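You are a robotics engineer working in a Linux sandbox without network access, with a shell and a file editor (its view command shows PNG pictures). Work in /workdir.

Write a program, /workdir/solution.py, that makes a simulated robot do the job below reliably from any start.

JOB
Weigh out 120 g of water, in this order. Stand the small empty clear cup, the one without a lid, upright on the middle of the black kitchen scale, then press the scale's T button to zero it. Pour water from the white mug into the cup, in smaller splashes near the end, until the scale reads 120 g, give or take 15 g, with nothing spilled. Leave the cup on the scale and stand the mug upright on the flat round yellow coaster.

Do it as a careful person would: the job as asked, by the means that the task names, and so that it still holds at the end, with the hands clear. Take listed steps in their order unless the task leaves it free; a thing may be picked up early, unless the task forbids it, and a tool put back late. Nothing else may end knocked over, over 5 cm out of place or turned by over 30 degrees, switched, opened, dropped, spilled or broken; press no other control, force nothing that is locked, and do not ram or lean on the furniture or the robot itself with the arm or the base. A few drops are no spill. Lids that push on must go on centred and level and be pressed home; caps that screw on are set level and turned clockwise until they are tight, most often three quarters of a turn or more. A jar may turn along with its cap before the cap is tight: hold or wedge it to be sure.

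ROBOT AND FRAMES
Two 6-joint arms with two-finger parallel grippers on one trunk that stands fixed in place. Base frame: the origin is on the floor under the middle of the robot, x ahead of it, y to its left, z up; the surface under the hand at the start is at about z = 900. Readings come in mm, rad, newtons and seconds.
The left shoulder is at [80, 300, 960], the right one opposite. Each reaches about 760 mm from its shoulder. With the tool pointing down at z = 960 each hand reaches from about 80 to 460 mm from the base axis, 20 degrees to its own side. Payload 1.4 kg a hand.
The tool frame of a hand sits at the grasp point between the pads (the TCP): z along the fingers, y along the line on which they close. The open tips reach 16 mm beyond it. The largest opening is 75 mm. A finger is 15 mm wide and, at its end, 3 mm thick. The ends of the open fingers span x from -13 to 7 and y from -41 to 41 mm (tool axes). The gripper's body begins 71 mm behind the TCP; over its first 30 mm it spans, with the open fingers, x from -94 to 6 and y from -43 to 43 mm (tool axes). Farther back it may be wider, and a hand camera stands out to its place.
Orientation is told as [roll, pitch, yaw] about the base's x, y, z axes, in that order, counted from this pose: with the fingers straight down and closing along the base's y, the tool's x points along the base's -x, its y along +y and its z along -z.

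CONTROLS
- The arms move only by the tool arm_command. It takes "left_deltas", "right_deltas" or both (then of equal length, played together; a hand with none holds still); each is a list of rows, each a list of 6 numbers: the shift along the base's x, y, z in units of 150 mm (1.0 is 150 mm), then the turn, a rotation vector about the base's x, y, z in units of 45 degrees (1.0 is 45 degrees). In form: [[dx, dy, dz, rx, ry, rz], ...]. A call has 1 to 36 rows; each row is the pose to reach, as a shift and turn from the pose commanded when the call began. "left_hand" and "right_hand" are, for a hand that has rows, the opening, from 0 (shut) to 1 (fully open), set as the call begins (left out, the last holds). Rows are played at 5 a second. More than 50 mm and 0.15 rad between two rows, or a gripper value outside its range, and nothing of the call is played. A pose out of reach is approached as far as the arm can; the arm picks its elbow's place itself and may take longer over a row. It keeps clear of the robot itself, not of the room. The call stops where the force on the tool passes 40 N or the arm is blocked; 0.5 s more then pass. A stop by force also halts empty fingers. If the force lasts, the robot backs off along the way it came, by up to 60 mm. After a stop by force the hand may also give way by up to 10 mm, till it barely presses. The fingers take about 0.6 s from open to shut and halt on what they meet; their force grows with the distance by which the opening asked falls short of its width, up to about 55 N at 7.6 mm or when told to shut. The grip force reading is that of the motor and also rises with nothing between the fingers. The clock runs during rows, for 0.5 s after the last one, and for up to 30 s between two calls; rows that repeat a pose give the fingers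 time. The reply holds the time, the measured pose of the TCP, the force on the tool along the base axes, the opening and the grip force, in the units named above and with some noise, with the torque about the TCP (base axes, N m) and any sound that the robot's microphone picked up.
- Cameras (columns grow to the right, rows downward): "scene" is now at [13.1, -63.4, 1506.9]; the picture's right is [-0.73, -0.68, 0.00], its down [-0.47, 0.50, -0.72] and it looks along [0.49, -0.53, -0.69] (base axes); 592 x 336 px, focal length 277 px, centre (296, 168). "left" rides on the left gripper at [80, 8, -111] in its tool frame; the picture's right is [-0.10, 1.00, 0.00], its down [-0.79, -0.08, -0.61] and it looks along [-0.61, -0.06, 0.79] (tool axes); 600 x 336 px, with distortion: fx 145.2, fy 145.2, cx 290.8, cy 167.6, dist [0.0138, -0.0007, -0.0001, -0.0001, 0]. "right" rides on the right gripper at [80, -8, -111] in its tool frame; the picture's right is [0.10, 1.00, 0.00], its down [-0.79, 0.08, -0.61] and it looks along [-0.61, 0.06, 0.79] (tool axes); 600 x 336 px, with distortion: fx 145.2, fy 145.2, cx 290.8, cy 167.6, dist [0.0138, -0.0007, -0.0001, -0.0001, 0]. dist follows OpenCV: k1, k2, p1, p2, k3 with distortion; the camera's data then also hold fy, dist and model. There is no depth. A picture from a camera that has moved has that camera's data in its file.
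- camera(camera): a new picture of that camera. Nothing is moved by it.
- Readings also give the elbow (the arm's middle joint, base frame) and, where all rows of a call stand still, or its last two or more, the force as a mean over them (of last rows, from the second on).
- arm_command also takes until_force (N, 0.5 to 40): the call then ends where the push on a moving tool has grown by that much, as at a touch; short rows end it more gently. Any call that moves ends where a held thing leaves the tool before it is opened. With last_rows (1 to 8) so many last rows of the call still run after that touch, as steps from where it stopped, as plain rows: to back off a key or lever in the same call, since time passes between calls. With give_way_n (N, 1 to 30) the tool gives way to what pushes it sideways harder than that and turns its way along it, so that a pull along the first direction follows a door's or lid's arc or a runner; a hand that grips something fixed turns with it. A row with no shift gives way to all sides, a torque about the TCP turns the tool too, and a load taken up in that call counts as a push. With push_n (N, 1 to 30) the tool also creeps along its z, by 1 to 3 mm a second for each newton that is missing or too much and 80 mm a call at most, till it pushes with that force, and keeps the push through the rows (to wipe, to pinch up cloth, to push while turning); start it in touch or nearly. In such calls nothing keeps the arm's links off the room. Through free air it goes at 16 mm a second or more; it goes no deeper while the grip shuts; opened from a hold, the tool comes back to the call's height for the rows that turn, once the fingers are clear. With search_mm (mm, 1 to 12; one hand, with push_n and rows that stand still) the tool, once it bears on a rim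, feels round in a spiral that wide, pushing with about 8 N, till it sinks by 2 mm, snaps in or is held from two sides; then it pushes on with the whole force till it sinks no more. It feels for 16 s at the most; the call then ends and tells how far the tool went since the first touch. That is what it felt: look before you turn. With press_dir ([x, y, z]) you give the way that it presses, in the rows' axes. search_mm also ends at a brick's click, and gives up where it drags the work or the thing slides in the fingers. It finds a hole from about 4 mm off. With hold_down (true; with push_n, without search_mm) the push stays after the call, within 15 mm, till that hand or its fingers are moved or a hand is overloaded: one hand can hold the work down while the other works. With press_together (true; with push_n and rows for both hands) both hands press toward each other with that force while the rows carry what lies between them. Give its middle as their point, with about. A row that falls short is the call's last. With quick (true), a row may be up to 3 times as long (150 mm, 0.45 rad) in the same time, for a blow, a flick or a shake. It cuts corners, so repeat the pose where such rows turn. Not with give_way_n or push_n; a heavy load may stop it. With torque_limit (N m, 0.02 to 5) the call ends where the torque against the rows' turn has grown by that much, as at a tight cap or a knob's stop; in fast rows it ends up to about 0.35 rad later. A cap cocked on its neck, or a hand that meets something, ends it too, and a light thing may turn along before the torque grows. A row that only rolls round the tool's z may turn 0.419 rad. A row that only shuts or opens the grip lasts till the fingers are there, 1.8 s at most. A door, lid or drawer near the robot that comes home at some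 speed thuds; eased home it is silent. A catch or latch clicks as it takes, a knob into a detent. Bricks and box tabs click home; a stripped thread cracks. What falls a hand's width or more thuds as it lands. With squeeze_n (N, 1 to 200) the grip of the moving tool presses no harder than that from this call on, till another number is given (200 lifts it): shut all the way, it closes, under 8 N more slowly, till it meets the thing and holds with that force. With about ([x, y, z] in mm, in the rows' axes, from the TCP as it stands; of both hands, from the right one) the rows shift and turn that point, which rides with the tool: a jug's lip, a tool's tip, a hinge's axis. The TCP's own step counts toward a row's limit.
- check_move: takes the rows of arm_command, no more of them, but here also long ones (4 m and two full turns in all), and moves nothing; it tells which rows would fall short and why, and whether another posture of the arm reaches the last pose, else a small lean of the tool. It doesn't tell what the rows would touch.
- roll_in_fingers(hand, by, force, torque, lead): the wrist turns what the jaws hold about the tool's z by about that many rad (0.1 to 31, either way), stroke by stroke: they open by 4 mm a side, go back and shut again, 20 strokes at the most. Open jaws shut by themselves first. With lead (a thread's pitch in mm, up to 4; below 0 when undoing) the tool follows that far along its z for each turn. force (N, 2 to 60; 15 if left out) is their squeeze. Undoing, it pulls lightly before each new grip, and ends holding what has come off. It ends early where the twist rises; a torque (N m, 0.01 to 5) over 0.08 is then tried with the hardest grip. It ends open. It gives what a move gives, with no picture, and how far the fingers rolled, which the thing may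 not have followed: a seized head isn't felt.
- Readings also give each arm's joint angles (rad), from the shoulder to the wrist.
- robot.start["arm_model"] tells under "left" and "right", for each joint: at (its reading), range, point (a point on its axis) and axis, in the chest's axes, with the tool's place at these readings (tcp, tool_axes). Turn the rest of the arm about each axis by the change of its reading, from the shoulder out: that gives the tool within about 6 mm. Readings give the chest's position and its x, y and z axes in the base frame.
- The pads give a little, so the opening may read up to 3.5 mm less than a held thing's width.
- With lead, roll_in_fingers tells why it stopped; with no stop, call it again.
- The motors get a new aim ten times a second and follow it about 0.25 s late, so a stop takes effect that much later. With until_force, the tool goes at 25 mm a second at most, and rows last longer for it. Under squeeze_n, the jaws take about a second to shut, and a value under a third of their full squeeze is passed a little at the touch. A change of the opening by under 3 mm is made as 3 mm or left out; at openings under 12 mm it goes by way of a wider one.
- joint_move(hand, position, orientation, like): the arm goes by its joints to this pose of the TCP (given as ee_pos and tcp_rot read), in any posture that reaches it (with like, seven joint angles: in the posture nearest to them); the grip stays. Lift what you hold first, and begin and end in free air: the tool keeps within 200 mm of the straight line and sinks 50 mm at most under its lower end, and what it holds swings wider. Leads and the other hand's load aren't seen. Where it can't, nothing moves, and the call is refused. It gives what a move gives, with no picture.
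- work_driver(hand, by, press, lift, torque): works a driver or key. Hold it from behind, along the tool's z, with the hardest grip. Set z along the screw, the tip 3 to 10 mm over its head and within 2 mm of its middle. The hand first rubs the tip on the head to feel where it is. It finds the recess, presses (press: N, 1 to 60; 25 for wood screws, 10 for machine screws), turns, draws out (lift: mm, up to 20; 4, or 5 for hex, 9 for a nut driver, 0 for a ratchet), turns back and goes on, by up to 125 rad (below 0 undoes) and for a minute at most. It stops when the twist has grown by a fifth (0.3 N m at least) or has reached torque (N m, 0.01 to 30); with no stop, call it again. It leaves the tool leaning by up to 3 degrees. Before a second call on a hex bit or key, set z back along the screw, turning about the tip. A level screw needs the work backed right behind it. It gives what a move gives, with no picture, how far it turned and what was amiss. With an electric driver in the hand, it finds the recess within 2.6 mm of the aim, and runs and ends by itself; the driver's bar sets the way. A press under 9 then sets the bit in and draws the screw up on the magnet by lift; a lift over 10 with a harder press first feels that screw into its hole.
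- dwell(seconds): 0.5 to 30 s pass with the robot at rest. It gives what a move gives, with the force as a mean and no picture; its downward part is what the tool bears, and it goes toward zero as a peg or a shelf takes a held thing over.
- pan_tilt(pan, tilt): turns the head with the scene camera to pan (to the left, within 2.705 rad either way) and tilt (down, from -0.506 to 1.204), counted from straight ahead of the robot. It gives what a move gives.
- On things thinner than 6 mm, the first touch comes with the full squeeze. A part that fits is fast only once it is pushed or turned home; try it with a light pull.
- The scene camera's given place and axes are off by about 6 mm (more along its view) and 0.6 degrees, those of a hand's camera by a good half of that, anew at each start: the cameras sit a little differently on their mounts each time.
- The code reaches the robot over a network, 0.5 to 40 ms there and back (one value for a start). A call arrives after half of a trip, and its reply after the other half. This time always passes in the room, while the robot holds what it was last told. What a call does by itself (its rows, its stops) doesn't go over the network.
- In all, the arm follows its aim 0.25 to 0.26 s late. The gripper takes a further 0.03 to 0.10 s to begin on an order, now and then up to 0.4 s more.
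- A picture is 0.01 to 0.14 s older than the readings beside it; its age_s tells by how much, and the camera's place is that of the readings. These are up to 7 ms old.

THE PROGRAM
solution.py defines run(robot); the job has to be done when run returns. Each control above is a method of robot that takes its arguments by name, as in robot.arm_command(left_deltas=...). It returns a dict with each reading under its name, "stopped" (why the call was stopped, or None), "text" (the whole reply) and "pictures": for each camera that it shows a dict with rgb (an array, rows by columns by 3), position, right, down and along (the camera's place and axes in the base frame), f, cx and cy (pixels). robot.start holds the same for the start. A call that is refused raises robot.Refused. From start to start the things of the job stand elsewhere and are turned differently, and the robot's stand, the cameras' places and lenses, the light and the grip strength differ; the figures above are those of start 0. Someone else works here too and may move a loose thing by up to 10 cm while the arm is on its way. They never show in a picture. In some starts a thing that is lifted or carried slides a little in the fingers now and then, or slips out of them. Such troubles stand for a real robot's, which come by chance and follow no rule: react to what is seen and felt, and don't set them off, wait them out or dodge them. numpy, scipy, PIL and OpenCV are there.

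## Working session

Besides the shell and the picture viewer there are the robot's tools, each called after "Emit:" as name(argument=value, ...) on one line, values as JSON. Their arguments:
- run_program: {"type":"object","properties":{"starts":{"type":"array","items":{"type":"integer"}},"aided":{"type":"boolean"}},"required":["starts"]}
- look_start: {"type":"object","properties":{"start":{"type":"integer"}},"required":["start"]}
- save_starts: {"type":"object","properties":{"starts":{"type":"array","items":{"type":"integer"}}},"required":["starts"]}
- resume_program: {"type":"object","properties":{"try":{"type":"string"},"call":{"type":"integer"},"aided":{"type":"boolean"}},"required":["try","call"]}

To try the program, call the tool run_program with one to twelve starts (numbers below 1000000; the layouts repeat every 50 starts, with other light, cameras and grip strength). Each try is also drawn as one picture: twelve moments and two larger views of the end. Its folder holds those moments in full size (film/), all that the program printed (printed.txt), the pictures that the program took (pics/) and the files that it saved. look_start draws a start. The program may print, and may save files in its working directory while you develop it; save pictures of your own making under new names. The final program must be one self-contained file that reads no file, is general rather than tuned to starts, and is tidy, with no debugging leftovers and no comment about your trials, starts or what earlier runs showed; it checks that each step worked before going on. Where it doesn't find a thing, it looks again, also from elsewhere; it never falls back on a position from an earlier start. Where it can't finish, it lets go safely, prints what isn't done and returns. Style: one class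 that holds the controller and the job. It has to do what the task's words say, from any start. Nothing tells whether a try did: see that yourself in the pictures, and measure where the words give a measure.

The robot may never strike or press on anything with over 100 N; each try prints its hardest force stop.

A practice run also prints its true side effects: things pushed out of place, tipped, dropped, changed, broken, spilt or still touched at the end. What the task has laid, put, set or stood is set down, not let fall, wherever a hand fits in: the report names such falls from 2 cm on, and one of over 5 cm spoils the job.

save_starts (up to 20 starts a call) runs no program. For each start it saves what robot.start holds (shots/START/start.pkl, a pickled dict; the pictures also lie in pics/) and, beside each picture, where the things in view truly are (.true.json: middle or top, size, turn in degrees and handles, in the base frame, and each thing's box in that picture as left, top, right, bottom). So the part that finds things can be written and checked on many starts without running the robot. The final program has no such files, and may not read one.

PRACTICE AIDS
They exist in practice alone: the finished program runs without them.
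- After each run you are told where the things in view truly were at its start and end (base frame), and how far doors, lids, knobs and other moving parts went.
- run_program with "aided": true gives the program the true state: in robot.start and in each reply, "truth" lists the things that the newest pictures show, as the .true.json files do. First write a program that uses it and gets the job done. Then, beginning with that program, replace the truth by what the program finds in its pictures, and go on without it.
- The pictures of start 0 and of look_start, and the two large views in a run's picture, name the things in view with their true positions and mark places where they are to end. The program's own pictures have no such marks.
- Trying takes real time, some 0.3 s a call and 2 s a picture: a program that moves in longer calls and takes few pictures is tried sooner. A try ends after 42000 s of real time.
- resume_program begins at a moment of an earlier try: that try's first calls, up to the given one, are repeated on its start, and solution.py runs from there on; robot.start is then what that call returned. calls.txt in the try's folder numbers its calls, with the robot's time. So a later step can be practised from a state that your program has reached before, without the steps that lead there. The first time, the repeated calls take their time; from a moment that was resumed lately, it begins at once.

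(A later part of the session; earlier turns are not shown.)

Emit:
run_program(starts=[281,233,235,237,239,241,244,245,248,249,279,284])

```text
start 281: the program ran to its end; ended at 260 s after 213 calls; force stops 0; side effects: none; picture: runs/034_start281/film.png
truly, at the start (base frame, mm): rinsing cup middle [466.0, 316.0, 943.0], turned -169.0 degrees; kitchen scale pan top [548.0, 90.0, 918.0], turned -90.0 degrees; kitchen scale tare button middle [444.0, 35.0, 919.0], slid to -0.0 (shut 0.0, open 2.0); plastic mug middle [539.0, -188.0, 955.0], turned 68.0 degrees; round coaster middle [678.0, -178.0, 902.0], turned 8.0 degrees; kitchen scale middle [530.0, 90.0, 909.0], turned -90.0 degrees; gear bearing middle [660.0, -300.0, 907.0], turned -90.0 degrees; sorting tray middle [687.0, -430.0, 917.0], turned -90.0 degrees; sponge middle [700.0, 390.0, 916.0]; chick figurine middle [672.0, 480.0, 920.0], turned -60.0 degrees; sanding block middle [720.0, 280.0, 915.0], turned -2.0 degrees; fox figurine middle [667.0, 529.0, 925.0], turned -100.0 degrees; plastic scraper middle [725.0, 212.0, 906.0], turned -90.0 degrees
truly, at the end (base frame, mm): rinsing cup middle [551.0, 88.0, 961.0], turned 165.0 degrees; kitchen scale pan top [548.0, 90.0, 918.0], turned -90.0 degrees; kitchen scale tare button middle [444.0, 35.0, 919.0], slid to -0.0 (shut 0.0, open 2.0); plastic mug middle [659.0, -184.0, 959.0], turned -169.0 degrees; round coaster middle [678.0, -178.0, 902.0], turned 8.0 degrees
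truly, parts that move: kitchen scale tare button slides from 0 (shut) to 2 (open) mm: -0 at the start, -0 to 2 on the way, -0 at the end; dryer heat dial turns from -45 (shut) to 45 (open) degrees: -45 at the start, -45 to -45 on the way, -45 at the end; green gear turns from 0 (shut) to 360 (open) degrees: -0 at the start, -0 to -0 on the way, -0 at the end; green gear turns from 0 (shut) to 360 (open) degrees: -0 at the start, -0 to -0 on the way, -0 at the end; green gear turns from 0 (shut) to 360 (open) degrees: -0 at the start, -0 to -0 on the way, -0 at the end; green gear turns from 0 (shut) to 360 (open) degrees: -0 at the start, -0 to -0 on the way, -0 at the end; green sun gear turns from 0 (shut) to 360 (open) degrees: 0 at the start, 0 to 0 on the way, 0 at the end; green gear turns from 0 (shut) to 360 (open) degrees: -0 at the start, -0 to -0 on the way, -0 at the end
Done: the scale shows 120 g.

start 233: the program ran to its end; ended at 263 s after 222 calls; force stops 0; side effects: none; picture: runs/034_start233/film.png
truly, at the start (base frame, mm): rinsing cup middle [429.0, 250.0, 943.0], turned 50.0 degrees; kitchen scale pan top [548.0, -10.0, 918.0], turned -90.0 degrees; kitchen scale tare button middle [444.0, -65.0, 919.0], slid to -0.0 (shut 0.0, open 2.0); plastic mug middle [458.0, -291.0, 955.0], turned -100.0 degrees; round coaster middle [645.0, -243.0, 902.0], turned -161.0 degrees; kitchen scale middle [530.0, -10.0, 909.0], turned -90.0 degrees; gear bearing middle [660.0, -400.0, 907.0], turned -90.0 degrees; chick figurine middle [672.0, 380.0, 920.0], turned -60.0 degrees; fox figurine middle [667.0, 429.0, 925.0], turned -100.0 degrees; penguin figurine middle [669.0, 489.0, 927.0], turned -70.0 degrees; gnome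 figurine middle [672.0, 545.0, 937.0], turned -105.0 degrees; sponge middle [700.0, 290.0, 916.0]; owl figurine middle [668.0, 599.0, 930.0], turned -80.0 degrees; sorting tray middle [687.0, -530.0, 917.0], turned -90.0 degrees
truly, at the end (base frame, mm): rinsing cup middle [548.0, -12.0, 961.0], turned 23.0 degrees; kitchen scale pan top [548.0, -10.0, 918.0], turned -90.0 degrees; kitchen scale tare button middle [444.0, -65.0, 919.0], slid to -0.0 (shut 0.0, open 2.0); plastic mug middle [627.0, -248.0, 959.0], turned -175.0 degrees; round coaster middle [645.0, -243.0, 902.0], turned -161.0 degrees
truly, parts that move: kitchen scale tare button slides from 0 (shut) to 2 (open) mm: -0 at the start, -0 to 2 on the way, -0 at the end; dryer heat dial turns from -45 (shut) to 45 (open) degrees: -45 at the start, -45 to -45 on the way, -45 at the end; green gear turns from 0 (shut) to 360 (open) degrees: -0 at the start, -0 to -0 on the way, -0 at the end; green gear turns from 0 (shut) to 360 (open) degrees: -0 at the start, -0 to -0 on the way, -0 at the end; green gear turns from 0 (shut) to 360 (open) degrees: -0 at the start, -0 to -0 on the way, -0 at the end; green sun gear turns from 0 (shut) to 360 (open) degrees: 0 at the start, 0 to 0 on the way, 0 at the end; green gear turns from 0 (shut) to 360 (open) degrees: -0 at the start, -0 to -0 on the way, -0 at the end; green gear turns from 0 (shut) to 360 (open) degrees: -0 at the start, -0 to -0 on the way, -0 at the end
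Done: the scale shows 122 g.

start 235: the program ran to its end; ended at 256 s after 213 calls; force stops 0; side effects: none; picture: runs/034_start235/film.png
truly, at the start (base frame, mm): rinsing cup middle [590.0, 197.0, 943.0], turned -19.0 degrees; kitchen scale pan top [548.0, 40.0, 918.0], turned -90.0 degrees; kitchen scale tare button middle [444.0, -15.0, 919.0], slid to -0.0 (shut 0.0, open 2.0); plastic mug middle [510.0, -303.0, 955.0], turned -40.0 degrees; round coaster middle [678.0, -179.0, 902.0], turned 179.0 degrees; kitchen scale middle [530.0, 40.0, 909.0], turned -90.0 degrees; gear bearing middle [660.0, -350.0, 907.0], turned -90.0 degrees; chick figurine middle [672.0, 430.0, 920.0], turned -60.0 degrees; sponge middle [700.0, 340.0, 916.0]; fox figurine middle [667.0, 479.0, 925.0], turned -100.0 degrees; sorting tray middle [687.0, -480.0, 917.0], turned -90.0 degrees; sanding block middle [720.0, 230.0, 915.0], turned -2.0 degrees; penguin figurine middle [669.0, 539.0, 927.0], turned -70.0 degrees; dryer heat dial middle [751.0, -280.0, 944.0], turned to -45.0 degrees (shut -45.0, open 45.0)
truly, at the end (base frame, mm): rinsing cup middle [550.0, 38.0, 961.0], turned -35.0 degrees; kitchen scale pan top [548.0, 40.0, 918.0], turned -90.0 degrees; kitchen scale tare button middle [444.0, -15.0, 919.0], slid to -0.0 (shut 0.0, open 2.0); plastic mug middle [660.0, -185.0, 959.0], turned -169.0 degrees; round coaster middle [678.0, -179.0, 902.0], turned 179.0 degrees
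truly, parts that move: kitchen scale tare button slides from 0 (shut) to 2 (open) mm: -0 at the start, -0 to 2 on the way, -0 at the end; dryer heat dial turns from -45 (shut) to 45 (open) degrees: -45 at the start, -45 to -45 on the way, -45 at the end; dryer power switch slides from 0 (shut) to 9 (open) mm: 0 at the start, 0 to 0 on the way, 0 at the end; green gear turns from 0 (shut) to 360 (open) degrees: -0 at the start, -0 to -0 on the way, -0 at the end; green gear turns from 0 (shut) to 360 (open) degrees: -0 at the start, -0 to -0 on the way, -0 at the end; green sun gear turns from 0 (shut) to 360 (open) degrees: 0 at the start, 0 to 0 on the way, 0 at the end; green gear turns from 0 (shut) to 360 (open) degrees: -0 at the start, -0 to -0 on the way, -0 at the end; green gear turns from 0 (shut) to 360 (open) degrees: -0 at the start, -0 to -0 on the way, -0 at the end
Done: the scale shows 121 g.

start 237: the program ran to its end; ended at 226 s after 194 calls; force stops 0; side effects: none; picture: runs/034_start237/film.png
truly, at the start (base frame, mm): rinsing cup middle [504.0, 286.0, 943.0], turned -30.0 degrees; kitchen scale pan top [548.0, 140.0, 918.0], turned -90.0 degrees; kitchen scale tare button middle [444.0, 85.0, 919.0], slid to -0.0 (shut 0.0, open 2.0); plastic mug middle [443.0, -43.0, 955.0], turned -143.0 degrees; round coaster middle [642.0, -35.0, 902.0], turned 175.0 degrees; kitchen scale middle [530.0, 140.0, 909.0], turned -90.0 degrees; gear bearing middle [660.0, -250.0, 907.0], turned -90.0 degrees; sorting tray middle [687.0, -380.0, 917.0], turned -90.0 degrees; sanding block middle [720.0, 330.0, 915.0], turned -2.0 degrees; sponge middle [700.0, 440.0, 916.0]; plastic scraper middle [725.0, 262.0, 906.0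], turned -90.0 degrees; chick figurine middle [672.0, 530.0, 920.0], turned -60.0 degrees
truly, at the end (base frame, mm): rinsing cup middle [548.0, 140.0, 961.0], turned -47.0 degrees; kitchen scale pan top [548.0, 140.0, 918.0], turned -90.0 degrees; kitchen scale tare button middle [444.0, 85.0, 919.0], slid to -0.0 (shut 0.0, open 2.0); plastic mug middle [622.0, -47.0, 959.0], turned -155.0 degrees; round coaster middle [642.0, -35.0, 902.0], turned 175.0 degrees
truly, parts that move: kitchen scale tare button slides from 0 (shut) to 2 (open) mm: -0 at the start, -0 to 2 on the way, -0 at the end; dryer heat dial turns from -45 (shut) to 45 (open) degrees: -45 at the start, -45 to -45 on the way, -45 at the end; green gear turns from 0 (shut) to 360 (open) degrees: -0 at the start, -0 to -0 on the way, -0 at the end; green gear turns from 0 (shut) to 360 (open) degrees: -0 at the start, -0 to -0 on the way, -0 at the end; green gear turns from 0 (shut) to 360 (open) degrees: -0 at the start, -0 to -0 on the way, -0 at the end; green sun gear turns from 0 (shut) to 360 (open) degrees: 0 at the start, 0 to 0 on the way, 0 at the end; green gear turns from 0 (shut) to 360 (open) degrees: -0 at the start, -0 to -0 on the way, -0 at the end; green gear turns from 0 (shut) to 360 (open) degrees: -0 at the start, -0 to -0 on the way, -0 at the end
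Done: the scale shows 115 g.

start 239: the program ran to its end; ended at 287 s after 240 calls; force stops 0; side effects: none; picture: runs/034_start239/film.png
truly, at the start (base frame, mm): rinsing cup middle [492.0, 278.0, 943.0], turned -101.0 degrees; kitchen scale pan top [598.0, 40.0, 918.0], turned -90.0 degrees; kitchen scale tare button middle [494.0, -15.0, 919.0], slid to -0.0 (shut 0.0, open 2.0); plastic mug middle [534.0, -272.0, 955.0], turned 3.0 degrees; round coaster middle [551.0, -129.0, 902.0], turned 4.0 degrees; kitchen scale middle [580.0, 40.0, 909.0], turned -90.0 degrees; gear bearing middle [710.0, -350.0, 907.0], turned -90.0 degrees; chick figurine middle [722.0, 430.0, 920.0], turned -60.0 degrees; sponge middle [750.0, 340.0, 916.0]
truly, at the end (base frame, mm): rinsing cup middle [597.0, 37.0, 961.0], turned -125.0 degrees; kitchen scale pan top [598.0, 40.0, 918.0], turned -90.0 degrees; kitchen scale tare button middle [494.0, -15.0, 919.0], slid to -0.0 (shut 0.0, open 2.0); plastic mug middle [528.0, -136.0, 959.0], turned -161.0 degrees; round coaster middle [551.0, -129.0, 902.0], turned 4.0 degrees
truly, parts that move: kitchen scale tare button slides from 0 (shut) to 2 (open) mm: -0 at the start, -0 to 2 on the way, -0 at the end; dryer heat dial turns from -45 (shut) to 45 (open) degrees: -45 at the start, -45 to -45 on the way, -45 at the end; green gear turns from 0 (shut) to 360 (open) degrees: -0 at the start, -0 to -0 on the way, -0 at the end; green sun gear turns from 0 (shut) to 360 (open) degrees: 0 at the start, 0 to 0 on the way, 0 at the end; dryer power switch slides from 0 (shut) to 9 (open) mm: 0 at the start, 0 to 0 on the way, 0 at the end; dryer start button slides from 0 (shut) to 2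 (open) mm: -0 at the start, -0 to -0 on the way, -0 at the end; dryer lid turns from 0 (shut) to 100 (open) degrees: -0 at the start, -0 to -0 on the way, -0 at the end; green gear turns from 0 (shut) to 360 (open) degrees: -0 at the start, -0 to -0 on the way, -0 at the end
Done: the scale shows 117 g.

start 241: the program ran to its end; ended at 265 s after 218 calls; force stops 0; side effects: none; picture: runs/034_start241/film.png
truly, at the start (base frame, mm): rinsing cup middle [576.0, 384.0, 943.0], turned 163.0 degrees; kitchen scale pan top [598.0, 90.0, 918.0], turned -90.0 degrees; kitchen scale tare button middle [494.0, 35.0, 919.0], slid to -0.0 (shut 0.0, open 2.0); plastic mug middle [504.0, -150.0, 955.0], turned 130.0 degrees; round coaster middle [721.0, -148.0, 902.0], turned 34.0 degrees; gear bearing middle [710.0, -300.0, 907.0], turned -90.0 degrees; sorting tray middle [737.0, -430.0, 917.0], turned -90.0 degrees; dryer power switch middle [809.0, -283.0, 928.0], slid to 0.0 (shut 0.0, open 9.0); dryer heat dial middle [801.0, -230.0, 944.0], turned to -45.0 degrees (shut -45.0, open 45.0); kitchen scale middle [580.0, 90.0, 909.0], turned -90.0 degrees; penguin figurine middle [719.0, 589.0, 927.0], turned -70.0 degrees; fox figurine middle [717.0, 529.0, 925.0], turned -100.0 degrees; gnome figurine middle [722.0, 645.0, 937.0], turned -105.0 degrees; chick figurine middle [722.0, 480.0, 920.0], turned -60.0 degrees
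truly, at the end (base frame, mm): rinsing cup middle [602.0, 86.0, 961.0], turned 132.0 degrees; kitchen scale pan top [598.0, 90.0, 918.0], turned -90.0 degrees; kitchen scale tare button middle [494.0, 35.0, 919.0], slid to -0.0 (shut 0.0, open 2.0); plastic mug middle [714.0, -154.0, 959.0], turned -169.0 degrees; round coaster middle [721.0, -148.0, 902.0], turned 34.0 degrees
truly, parts that move: kitchen scale tare button slides from 0 (shut) to 2 (open) mm: -0 at the start, -0 to 2 on the way, -0 at the end; dryer power switch slides from 0 (shut) to 9 (open) mm: 0 at the start, 0 to 0 on the way, 0 at the end; dryer heat dial turns from -45 (shut) to 45 (open) degrees: -45 at the start, -45 to -45 on the way, -45 at the end; green sun gear turns from 0 (shut) to 360 (open) degrees: 0 at the start, 0 to 0 on the way, 0 at the end; dryer start button slides from 0 (shut) to 2 (open) mm: -0 at the start, -0 to -0 on the way, -0 at the end; dryer lid turns from 0 (shut) to 100 (open) degrees: -0 at the start, -0 to -0 on the way, -0 at the end; green gear turns from 0 (shut) to 360 (open) degrees: -0 at the start, -0 to -0 on the way, -0 at the end; green gear turns from 0 (shut) to 360 (open) degrees: -0 at the start, -0 to -0 on the way, -0 at the end
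Done: the scale shows 119 g.

start 244: the program ran to its end; ended at 215 s after 182 calls; force stops 0; side effects: none; picture: runs/034_start244/film.png
truly, at the start (base frame, mm): rinsing cup middle [505.0, 342.0, 943.0], turned 64.0 degrees; kitchen scale pan top [548.0, 140.0, 918.0], turned -90.0 degrees; kitchen scale tare button middle [444.0, 85.0, 919.0], slid to -0.0 (shut 0.0, open 2.0); plastic mug middle [471.0, -164.0, 955.0], turned 155.0 degrees; round coaster middle [663.0, -130.0, 902.0], turned -100.0 degrees; gear bearing middle [660.0, -250.0, 907.0], turned -90.0 degrees; sorting tray middle [687.0, -380.0, 917.0], turned -90.0 degrees; fox figurine middle [667.0, 579.0, 925.0], turned -100.0 degrees; chick figurine middle [672.0, 530.0, 920.0], turned -60.0 degrees; penguin figurine middle [669.0, 639.0, 927.0], turned -70.0 degrees; gnome figurine middle [672.0, 695.0, 937.0], turned -105.0 degrees; owl figurine middle [668.0, 749.0, 930.0], turned -80.0 degrees; sponge middle [700.0, 440.0, 916.0]
truly, at the end (base frame, mm): rinsing cup middle [546.0, 138.0, 961.0], turned 39.0 degrees; kitchen scale pan top [548.0, 140.0, 918.0], turned -90.0 degrees; kitchen scale tare button middle [444.0, 85.0, 919.0], slid to -0.0 (shut 0.0, open 2.0); plastic mug middle [642.0, -139.0, 959.0], turned -165.0 degrees; round coaster middle [663.0, -130.0, 902.0], turned -100.0 degrees
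truly, parts that move: kitchen scale tare button slides from 0 (shut) to 2 (open) mm: -0 at the start, -0 to 2 on the way, -0 at the end; dryer heat dial turns from -45 (shut) to 45 (open) degrees: -45 at the start, -45 to -45 on the way, -45 at the end; green gear turns from 0 (shut) to 360 (open) degrees: -0 at the start, -0 to -0 on the way, -0 at the end; green sun gear turns from 0 (shut) to 360 (open) degrees: 0 at the start, 0 to 0 on the way, 0 at the end; dryer start button slides from 0 (shut) to 2 (open) mm: -0 at the start, -0 to -0 on the way, -0 at the end; green gear turns from 0 (shut) to 360 (open) degrees: -0 at the start, -0 to -0 on the way, -0 at the end; green gear turns from 0 (shut) to 360 (open) degrees: -0 at the start, -0 to -0 on the way, -0 at the end; dryer power switch slides from 0 (shut) to 9 (open) mm: 0 at the start, 0 to 0 on the way, 0 at the end
Done: the scale shows 120 g.

start 245: the program ran to its end; ended at 308 s after 256 calls; force stops 0; side effects: none; picture: runs/034_start245/film.png
truly, at the start (base frame, mm): rinsing cup middle [517.0, 246.0, 943.0], turned -171.0 degrees; kitchen scale pan top [548.0, -10.0, 918.0], turned -90.0 degrees; kitchen scale tare button middle [444.0, -65.0, 919.0], slid to -0.0 (shut 0.0, open 2.0); plastic mug middle [469.0, -302.0, 955.0], turned 19.0 degrees; round coaster middle [673.0, -247.0, 902.0], turned -159.0 degrees; gear bearing middle [660.0, -400.0, 907.0], turned -90.0 degrees; green sun gear middle [660.0, -400.0, 912.0], turned to 0.0 degrees (shut 0.0, open 360.0); kitchen scale middle [530.0, -10.0, 909.0], turned -90.0 degrees; chick figurine middle [672.0, 380.0, 920.0], turned -60.0 degrees; fox figurine middle [667.0, 429.0, 925.0], turned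 -100.0 degrees; sponge middle [700.0, 290.0, 916.0]; penguin figurine middle [669.0, 489.0, 927.0], turned -70.0 degrees; sanding block middle [720.0, 180.0, 915.0], turned -2.0 degrees; gnome figurine middle [672.0, 545.0, 937.0], turned -105.0 degrees; sorting tray middle [687.0, -530.0, 917.0], turned -90.0 degrees
truly, at the end (base frame, mm): rinsing cup middle [546.0, -10.0, 961.0], turned 157.0 degrees; kitchen scale pan top [548.0, -10.0, 918.0], turned -90.0 degrees; kitchen scale tare button middle [444.0, -65.0, 919.0], slid to -0.0 (shut 0.0, open 2.0); plastic mug middle [657.0, -252.0, 959.0], turned -175.0 degrees; round coaster middle [673.0, -247.0, 902.0], turned -159.0 degrees
truly, parts that move: kitchen scale tare button slides from 0 (shut) to 2 (open) mm: -0 at the start, -0 to 2 on the way, -0 at the end; green sun gear turns from 0 (shut) to 360 (open) degrees: 0 at the start, 0 to 0 on the way, 0 at the end; dryer heat dial turns from -45 (shut) to 45 (open) degrees: -45 at the start, -45 to -45 on the way, -45 at the end; green gear turns from 0 (shut) to 360 (open) degrees: -0 at the start, -0 to -0 on the way, -0 at the end; green gear turns from 0 (shut) to 360 (open) degrees: -0 at the start, -0 to -0 on the way, -0 at the end; dryer power switch slides from 0 (shut) to 9 (open) mm: 0 at the start, 0 to 0 on the way, 0 at the end; green gear turns from 0 (shut) to 360 (open) degrees: -0 at the start, -0 to -0 on the way, -0 at the end; dryer start button slides from 0 (shut) to 2 (open) mm: -0 at the start, -0 to -0 on the way, -0 at the end
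Done: the scale shows 120 g.

start 248: the program ran to its end; ended at 276 s after 222 calls; force stops 0; side effects: none; picture: runs/034_start248/film.png
truly, at the start (base frame, mm): rinsing cup middle [505.0, 210.0, 943.0], turned 110.0 degrees; kitchen scale pan top [548.0, 40.0, 918.0], turned -90.0 degrees; kitchen scale tare button middle [444.0, -15.0, 919.0], slid to -0.0 (shut 0.0, open 2.0); plastic mug middle [455.0, -212.0, 955.0], turned 55.0 degrees; round coaster middle [652.0, -143.0, 902.0], turned -6.0 degrees; kitchen scale middle [530.0, 40.0, 909.0], turned -90.0 degrees; gear bearing middle [660.0, -350.0, 907.0], turned -90.0 degrees; chick figurine middle [672.0, 430.0, 920.0], turned -60.0 degrees; sponge middle [700.0, 340.0, 916.0]; fox figurine middle [667.0, 479.0, 925.0], turned -100.0 degrees; sorting tray middle [687.0, -480.0, 917.0], turned -90.0 degrees; sanding block middle [720.0, 230.0, 915.0], turned -2.0 degrees; penguin figurine middle [669.0, 539.0, 927.0], turned -70.0 degrees
truly, at the end (base frame, mm): rinsing cup middle [549.0, 38.0, 961.0], turned 101.0 degrees; kitchen scale pan top [548.0, 40.0, 918.0], turned -90.0 degrees; kitchen scale tare button middle [444.0, -15.0, 919.0], slid to -0.0 (shut 0.0, open 2.0); plastic mug middle [631.0, -150.0, 959.0], turned -166.0 degrees; round coaster middle [652.0, -143.0, 902.0], turned -6.0 degrees
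truly, parts that move: kitchen scale tare button slides from 0 (shut) to 2 (open) mm: -0 at the start, -0 to 2 on the way, -0 at the end; dryer heat dial turns from -45 (shut) to 45 (open) degrees: -45 at the start, -45 to -45 on the way, -45 at the end; green gear turns from 0 (shut) to 360 (open) degrees: -0 at the start, -0 to -0 on the way, -0 at the end; green gear turns from 0 (shut) to 360 (open) degrees: -0 at the start, -0 to -0 on the way, -0 at the end; green gear turns from 0 (shut) to 360 (open) degrees: -0 at the start, -0 to -0 on the way, -0 at the end; green sun gear turns from 0 (shut) to 360 (open) degrees: 0 at the start, 0 to 0 on the way, 0 at the end; green gear turns from 0 (shut) to 360 (open) degrees: -0 at the start, -0 to -0 on the way, -0 at the end; dryer power switch slides from 0 (shut) to 9 (open) mm: 0 at the start, 0 to 0 on the way, 0 at the end
Done: the scale shows 117 g.

start 249: the program ran to its end; ended at 258 s after 218 calls; force stops 0; side effects: none; picture: runs/034_start249/film.png
truly, at the start (base frame, mm): rinsing cup middle [467.0, 301.0, 943.0], turned -74.0 degrees; kitchen scale pan top [548.0, 140.0, 918.0], turned -90.0 degrees; kitchen scale tare button middle [444.0, 85.0, 919.0], slid to -0.0 (shut 0.0, open 2.0); plastic mug middle [472.0, -194.0, 955.0], turned -35.0 degrees; round coaster middle [630.0, -62.0, 902.0], turned -18.0 degrees; gear bearing middle [660.0, -250.0, 907.0], turned -90.0 degrees; fox figurine middle [667.0, 579.0, 925.0], turned -100.0 degrees; sorting tray middle [687.0, -380.0, 917.0], turned -90.0 degrees; chick figurine middle [672.0, 530.0, 920.0], turned -60.0 degrees; penguin figurine middle [669.0, 639.0, 927.0], turned -70.0 degrees; gnome figurine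 middle [672.0, 695.0, 937.0], turned -105.0 degrees; owl figurine middle [668.0, 749.0, 930.0], turned -80.0 degrees; sponge middle [700.0, 440.0, 916.0]
truly, at the end (base frame, mm): rinsing cup middle [548.0, 140.0, 961.0], turned -93.0 degrees; kitchen scale pan top [548.0, 140.0, 918.0], turned -90.0 degrees; kitchen scale tare button middle [444.0, 85.0, 919.0], slid to -0.0 (shut 0.0, open 2.0); plastic mug middle [611.0, -72.0, 959.0], turned -157.0 degrees; round coaster middle [630.0, -62.0, 902.0], turned -18.0 degrees
truly, parts that move: kitchen scale tare button slides from 0 (shut) to 2 (open) mm: -0 at the start, -0 to 2 on the way, -0 at the end; dryer heat dial turns from -45 (shut) to 45 (open) degrees: -45 at the start, -45 to -45 on the way, -45 at the end; green gear turns from 0 (shut) to 360 (open) degrees: -0 at the start, -0 to -0 on the way, -0 at the end; green gear turns from 0 (shut) to 360 (open) degrees: -0 at the start, -0 to -0 on the way, -0 at the end; green gear turns from 0 (shut) to 360 (open) degrees: -0 at the start, -0 to -0 on the way, -0 at the end; green sun gear turns from 0 (shut) to 360 (open) degrees: 0 at the start, 0 to 0 on the way, 0 at the end; green gear turns from 0 (shut) to 360 (open) degrees: -0 at the start, -0 to -0 on the way, -0 at the end; green gear turns from 0 (shut) to 360 (open) degrees: -0 at the start, -0 to -0 on the way, -0 at the end
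Done: the scale shows 117 g.

start 279: the program ran to its end; ended at 375 s after 308 calls; force stops 0; side effects: none; picture: runs/034_start279/film.png
truly, at the start (base frame, mm): rinsing cup middle [523.0, 321.0, 943.0], turned 21.0 degrees; kitchen scale pan top [648.0, 90.0, 918.0], turned -90.0 degrees; kitchen scale tare button middle [544.0, 35.0, 919.0], slid to -0.0 (shut 0.0, open 2.0); plastic mug middle [586.0, -213.0, 955.0], turned -42.0 degrees; round coaster middle [750.0, -111.0, 902.0], turned 6.0 degrees; gear bearing middle [760.0, -300.0, 907.0], turned -90.0 degrees; kitchen scale middle [630.0, 90.0, 909.0], turned -90.0 degrees; sorting tray middle [787.0, -430.0, 917.0], turned -90.0 degrees
truly, at the end (base frame, mm): rinsing cup middle [658.0, 88.0, 961.0], turned 24.0 degrees; kitchen scale pan top [648.0, 90.0, 918.0], turned -90.0 degrees; kitchen scale tare button middle [544.0, 35.0, 919.0], slid to -0.0 (shut 0.0, open 2.0); plastic mug middle [729.0, -121.0, 959.0], turned -165.0 degrees; round coaster middle [750.0, -111.0, 902.0], turned 6.0 degrees
truly, parts that move: kitchen scale tare button slides from 0 (shut) to 2 (open) mm: -0 at the start, -0 to 2 on the way, -0 at the end; dryer heat dial turns from -45 (shut) to 45 (open) degrees: -45 at the start, -45 to -45 on the way, -45 at the end; dryer start button slides from 0 (shut) to 2 (open) mm: -0 at the start, -0 to -0 on the way, -0 at the end; dryer power switch slides from 0 (shut) to 9 (open) mm: 0 at the start, 0 to 0 on the way, 0 at the end; dryer lid turns from 0 (shut) to 100 (open) degrees: -0 at the start, -0 to -0 on the way, -0 at the end; green gear turns from 0 (shut) to 360 (open) degrees: -0 at the start, -0 to -0 on the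 way, -0 at the end; green sun gear turns from 0 (shut) to 360 (open) degrees: 0 at the start, 0 to 0 on the way, 0 at the end; green gear turns from 0 (shut) to 360 (open) degrees: -0 at the start, -0 to -0 on the way, -0 at the end
Done: the scale shows 119 g.

start 284: the program ran to its end; ended at 280 s after 233 calls; force stops 0; side effects: none; picture: runs/034_start284/film.png
truly, at the start (base frame, mm): rinsing cup middle [498.0, 213.0, 943.0], turned 110.0 degrees; kitchen scale pan top [598.0, -60.0, 918.0], turned -90.0 degrees; kitchen scale tare button middle [494.0, -115.0, 919.0], slid to -0.0 (shut 0.0, open 2.0); plastic mug middle [501.0, -326.0, 955.0], turned -18.0 degrees; round coaster middle [686.0, -295.0, 902.0], turned 112.0 degrees; kitchen scale middle [580.0, -60.0, 909.0], turned -90.0 degrees; chick figurine middle [722.0, 330.0, 920.0], turned -60.0 degrees; fox figurine middle [717.0, 379.0, 925.0], turned -100.0 degrees; gear bearing middle [710.0, -450.0, 907.0], turned -90.0 degrees; penguin figurine middle [719.0, 439.0, 927.0], turned -70.0 degrees; sponge middle [750.0, 240.0, 916.0]
truly, at the end (base frame, mm): rinsing cup middle [597.0, -61.0, 961.0], turned 84.0 degrees; kitchen scale pan top [598.0, -60.0, 918.0], turned -90.0 degrees; kitchen scale tare button middle [494.0, -115.0, 919.0], slid to -0.0 (shut 0.0, open 2.0); plastic mug middle [669.0, -298.0, 959.0], turned 179.0 degrees; round coaster middle [686.0, -295.0, 902.0], turned 112.0 degrees
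truly, parts that move: kitchen scale tare button slides from 0 (shut) to 2 (open) mm: -0 at the start, -0 to 2 on the way, -0 at the end; dryer heat dial turns from -45 (shut) to 45 (open) degrees: -45 at the start, -45 to -45 on the way, -45 at the end; green gear turns from 0 (shut) to 360 (open) degrees: -0 at the start, -0 to -0 on the way, -0 at the end; green gear turns from 0 (shut) to 360 (open) degrees: -0 at the start, -0 to -0 on the way, -0 at the end; green sun gear turns from 0 (shut) to 360 (open) degrees: 0 at the start, 0 to 0 on the way, 0 at the end; green gear turns from 0 (shut) to 360 (open) degrees: -0 at the start, -0 to -0 on the way, -0 at the end; green gear turns from 0 (shut) to 360 (open) degrees: -0 at the start, -0 to -0 on the way, -0 at the end; green gear turns from 0 (shut) to 360 (open) degrees: -0 at the start, -0 to -0 on the way, -0 at the end
Done: the scale shows 121 g.
```

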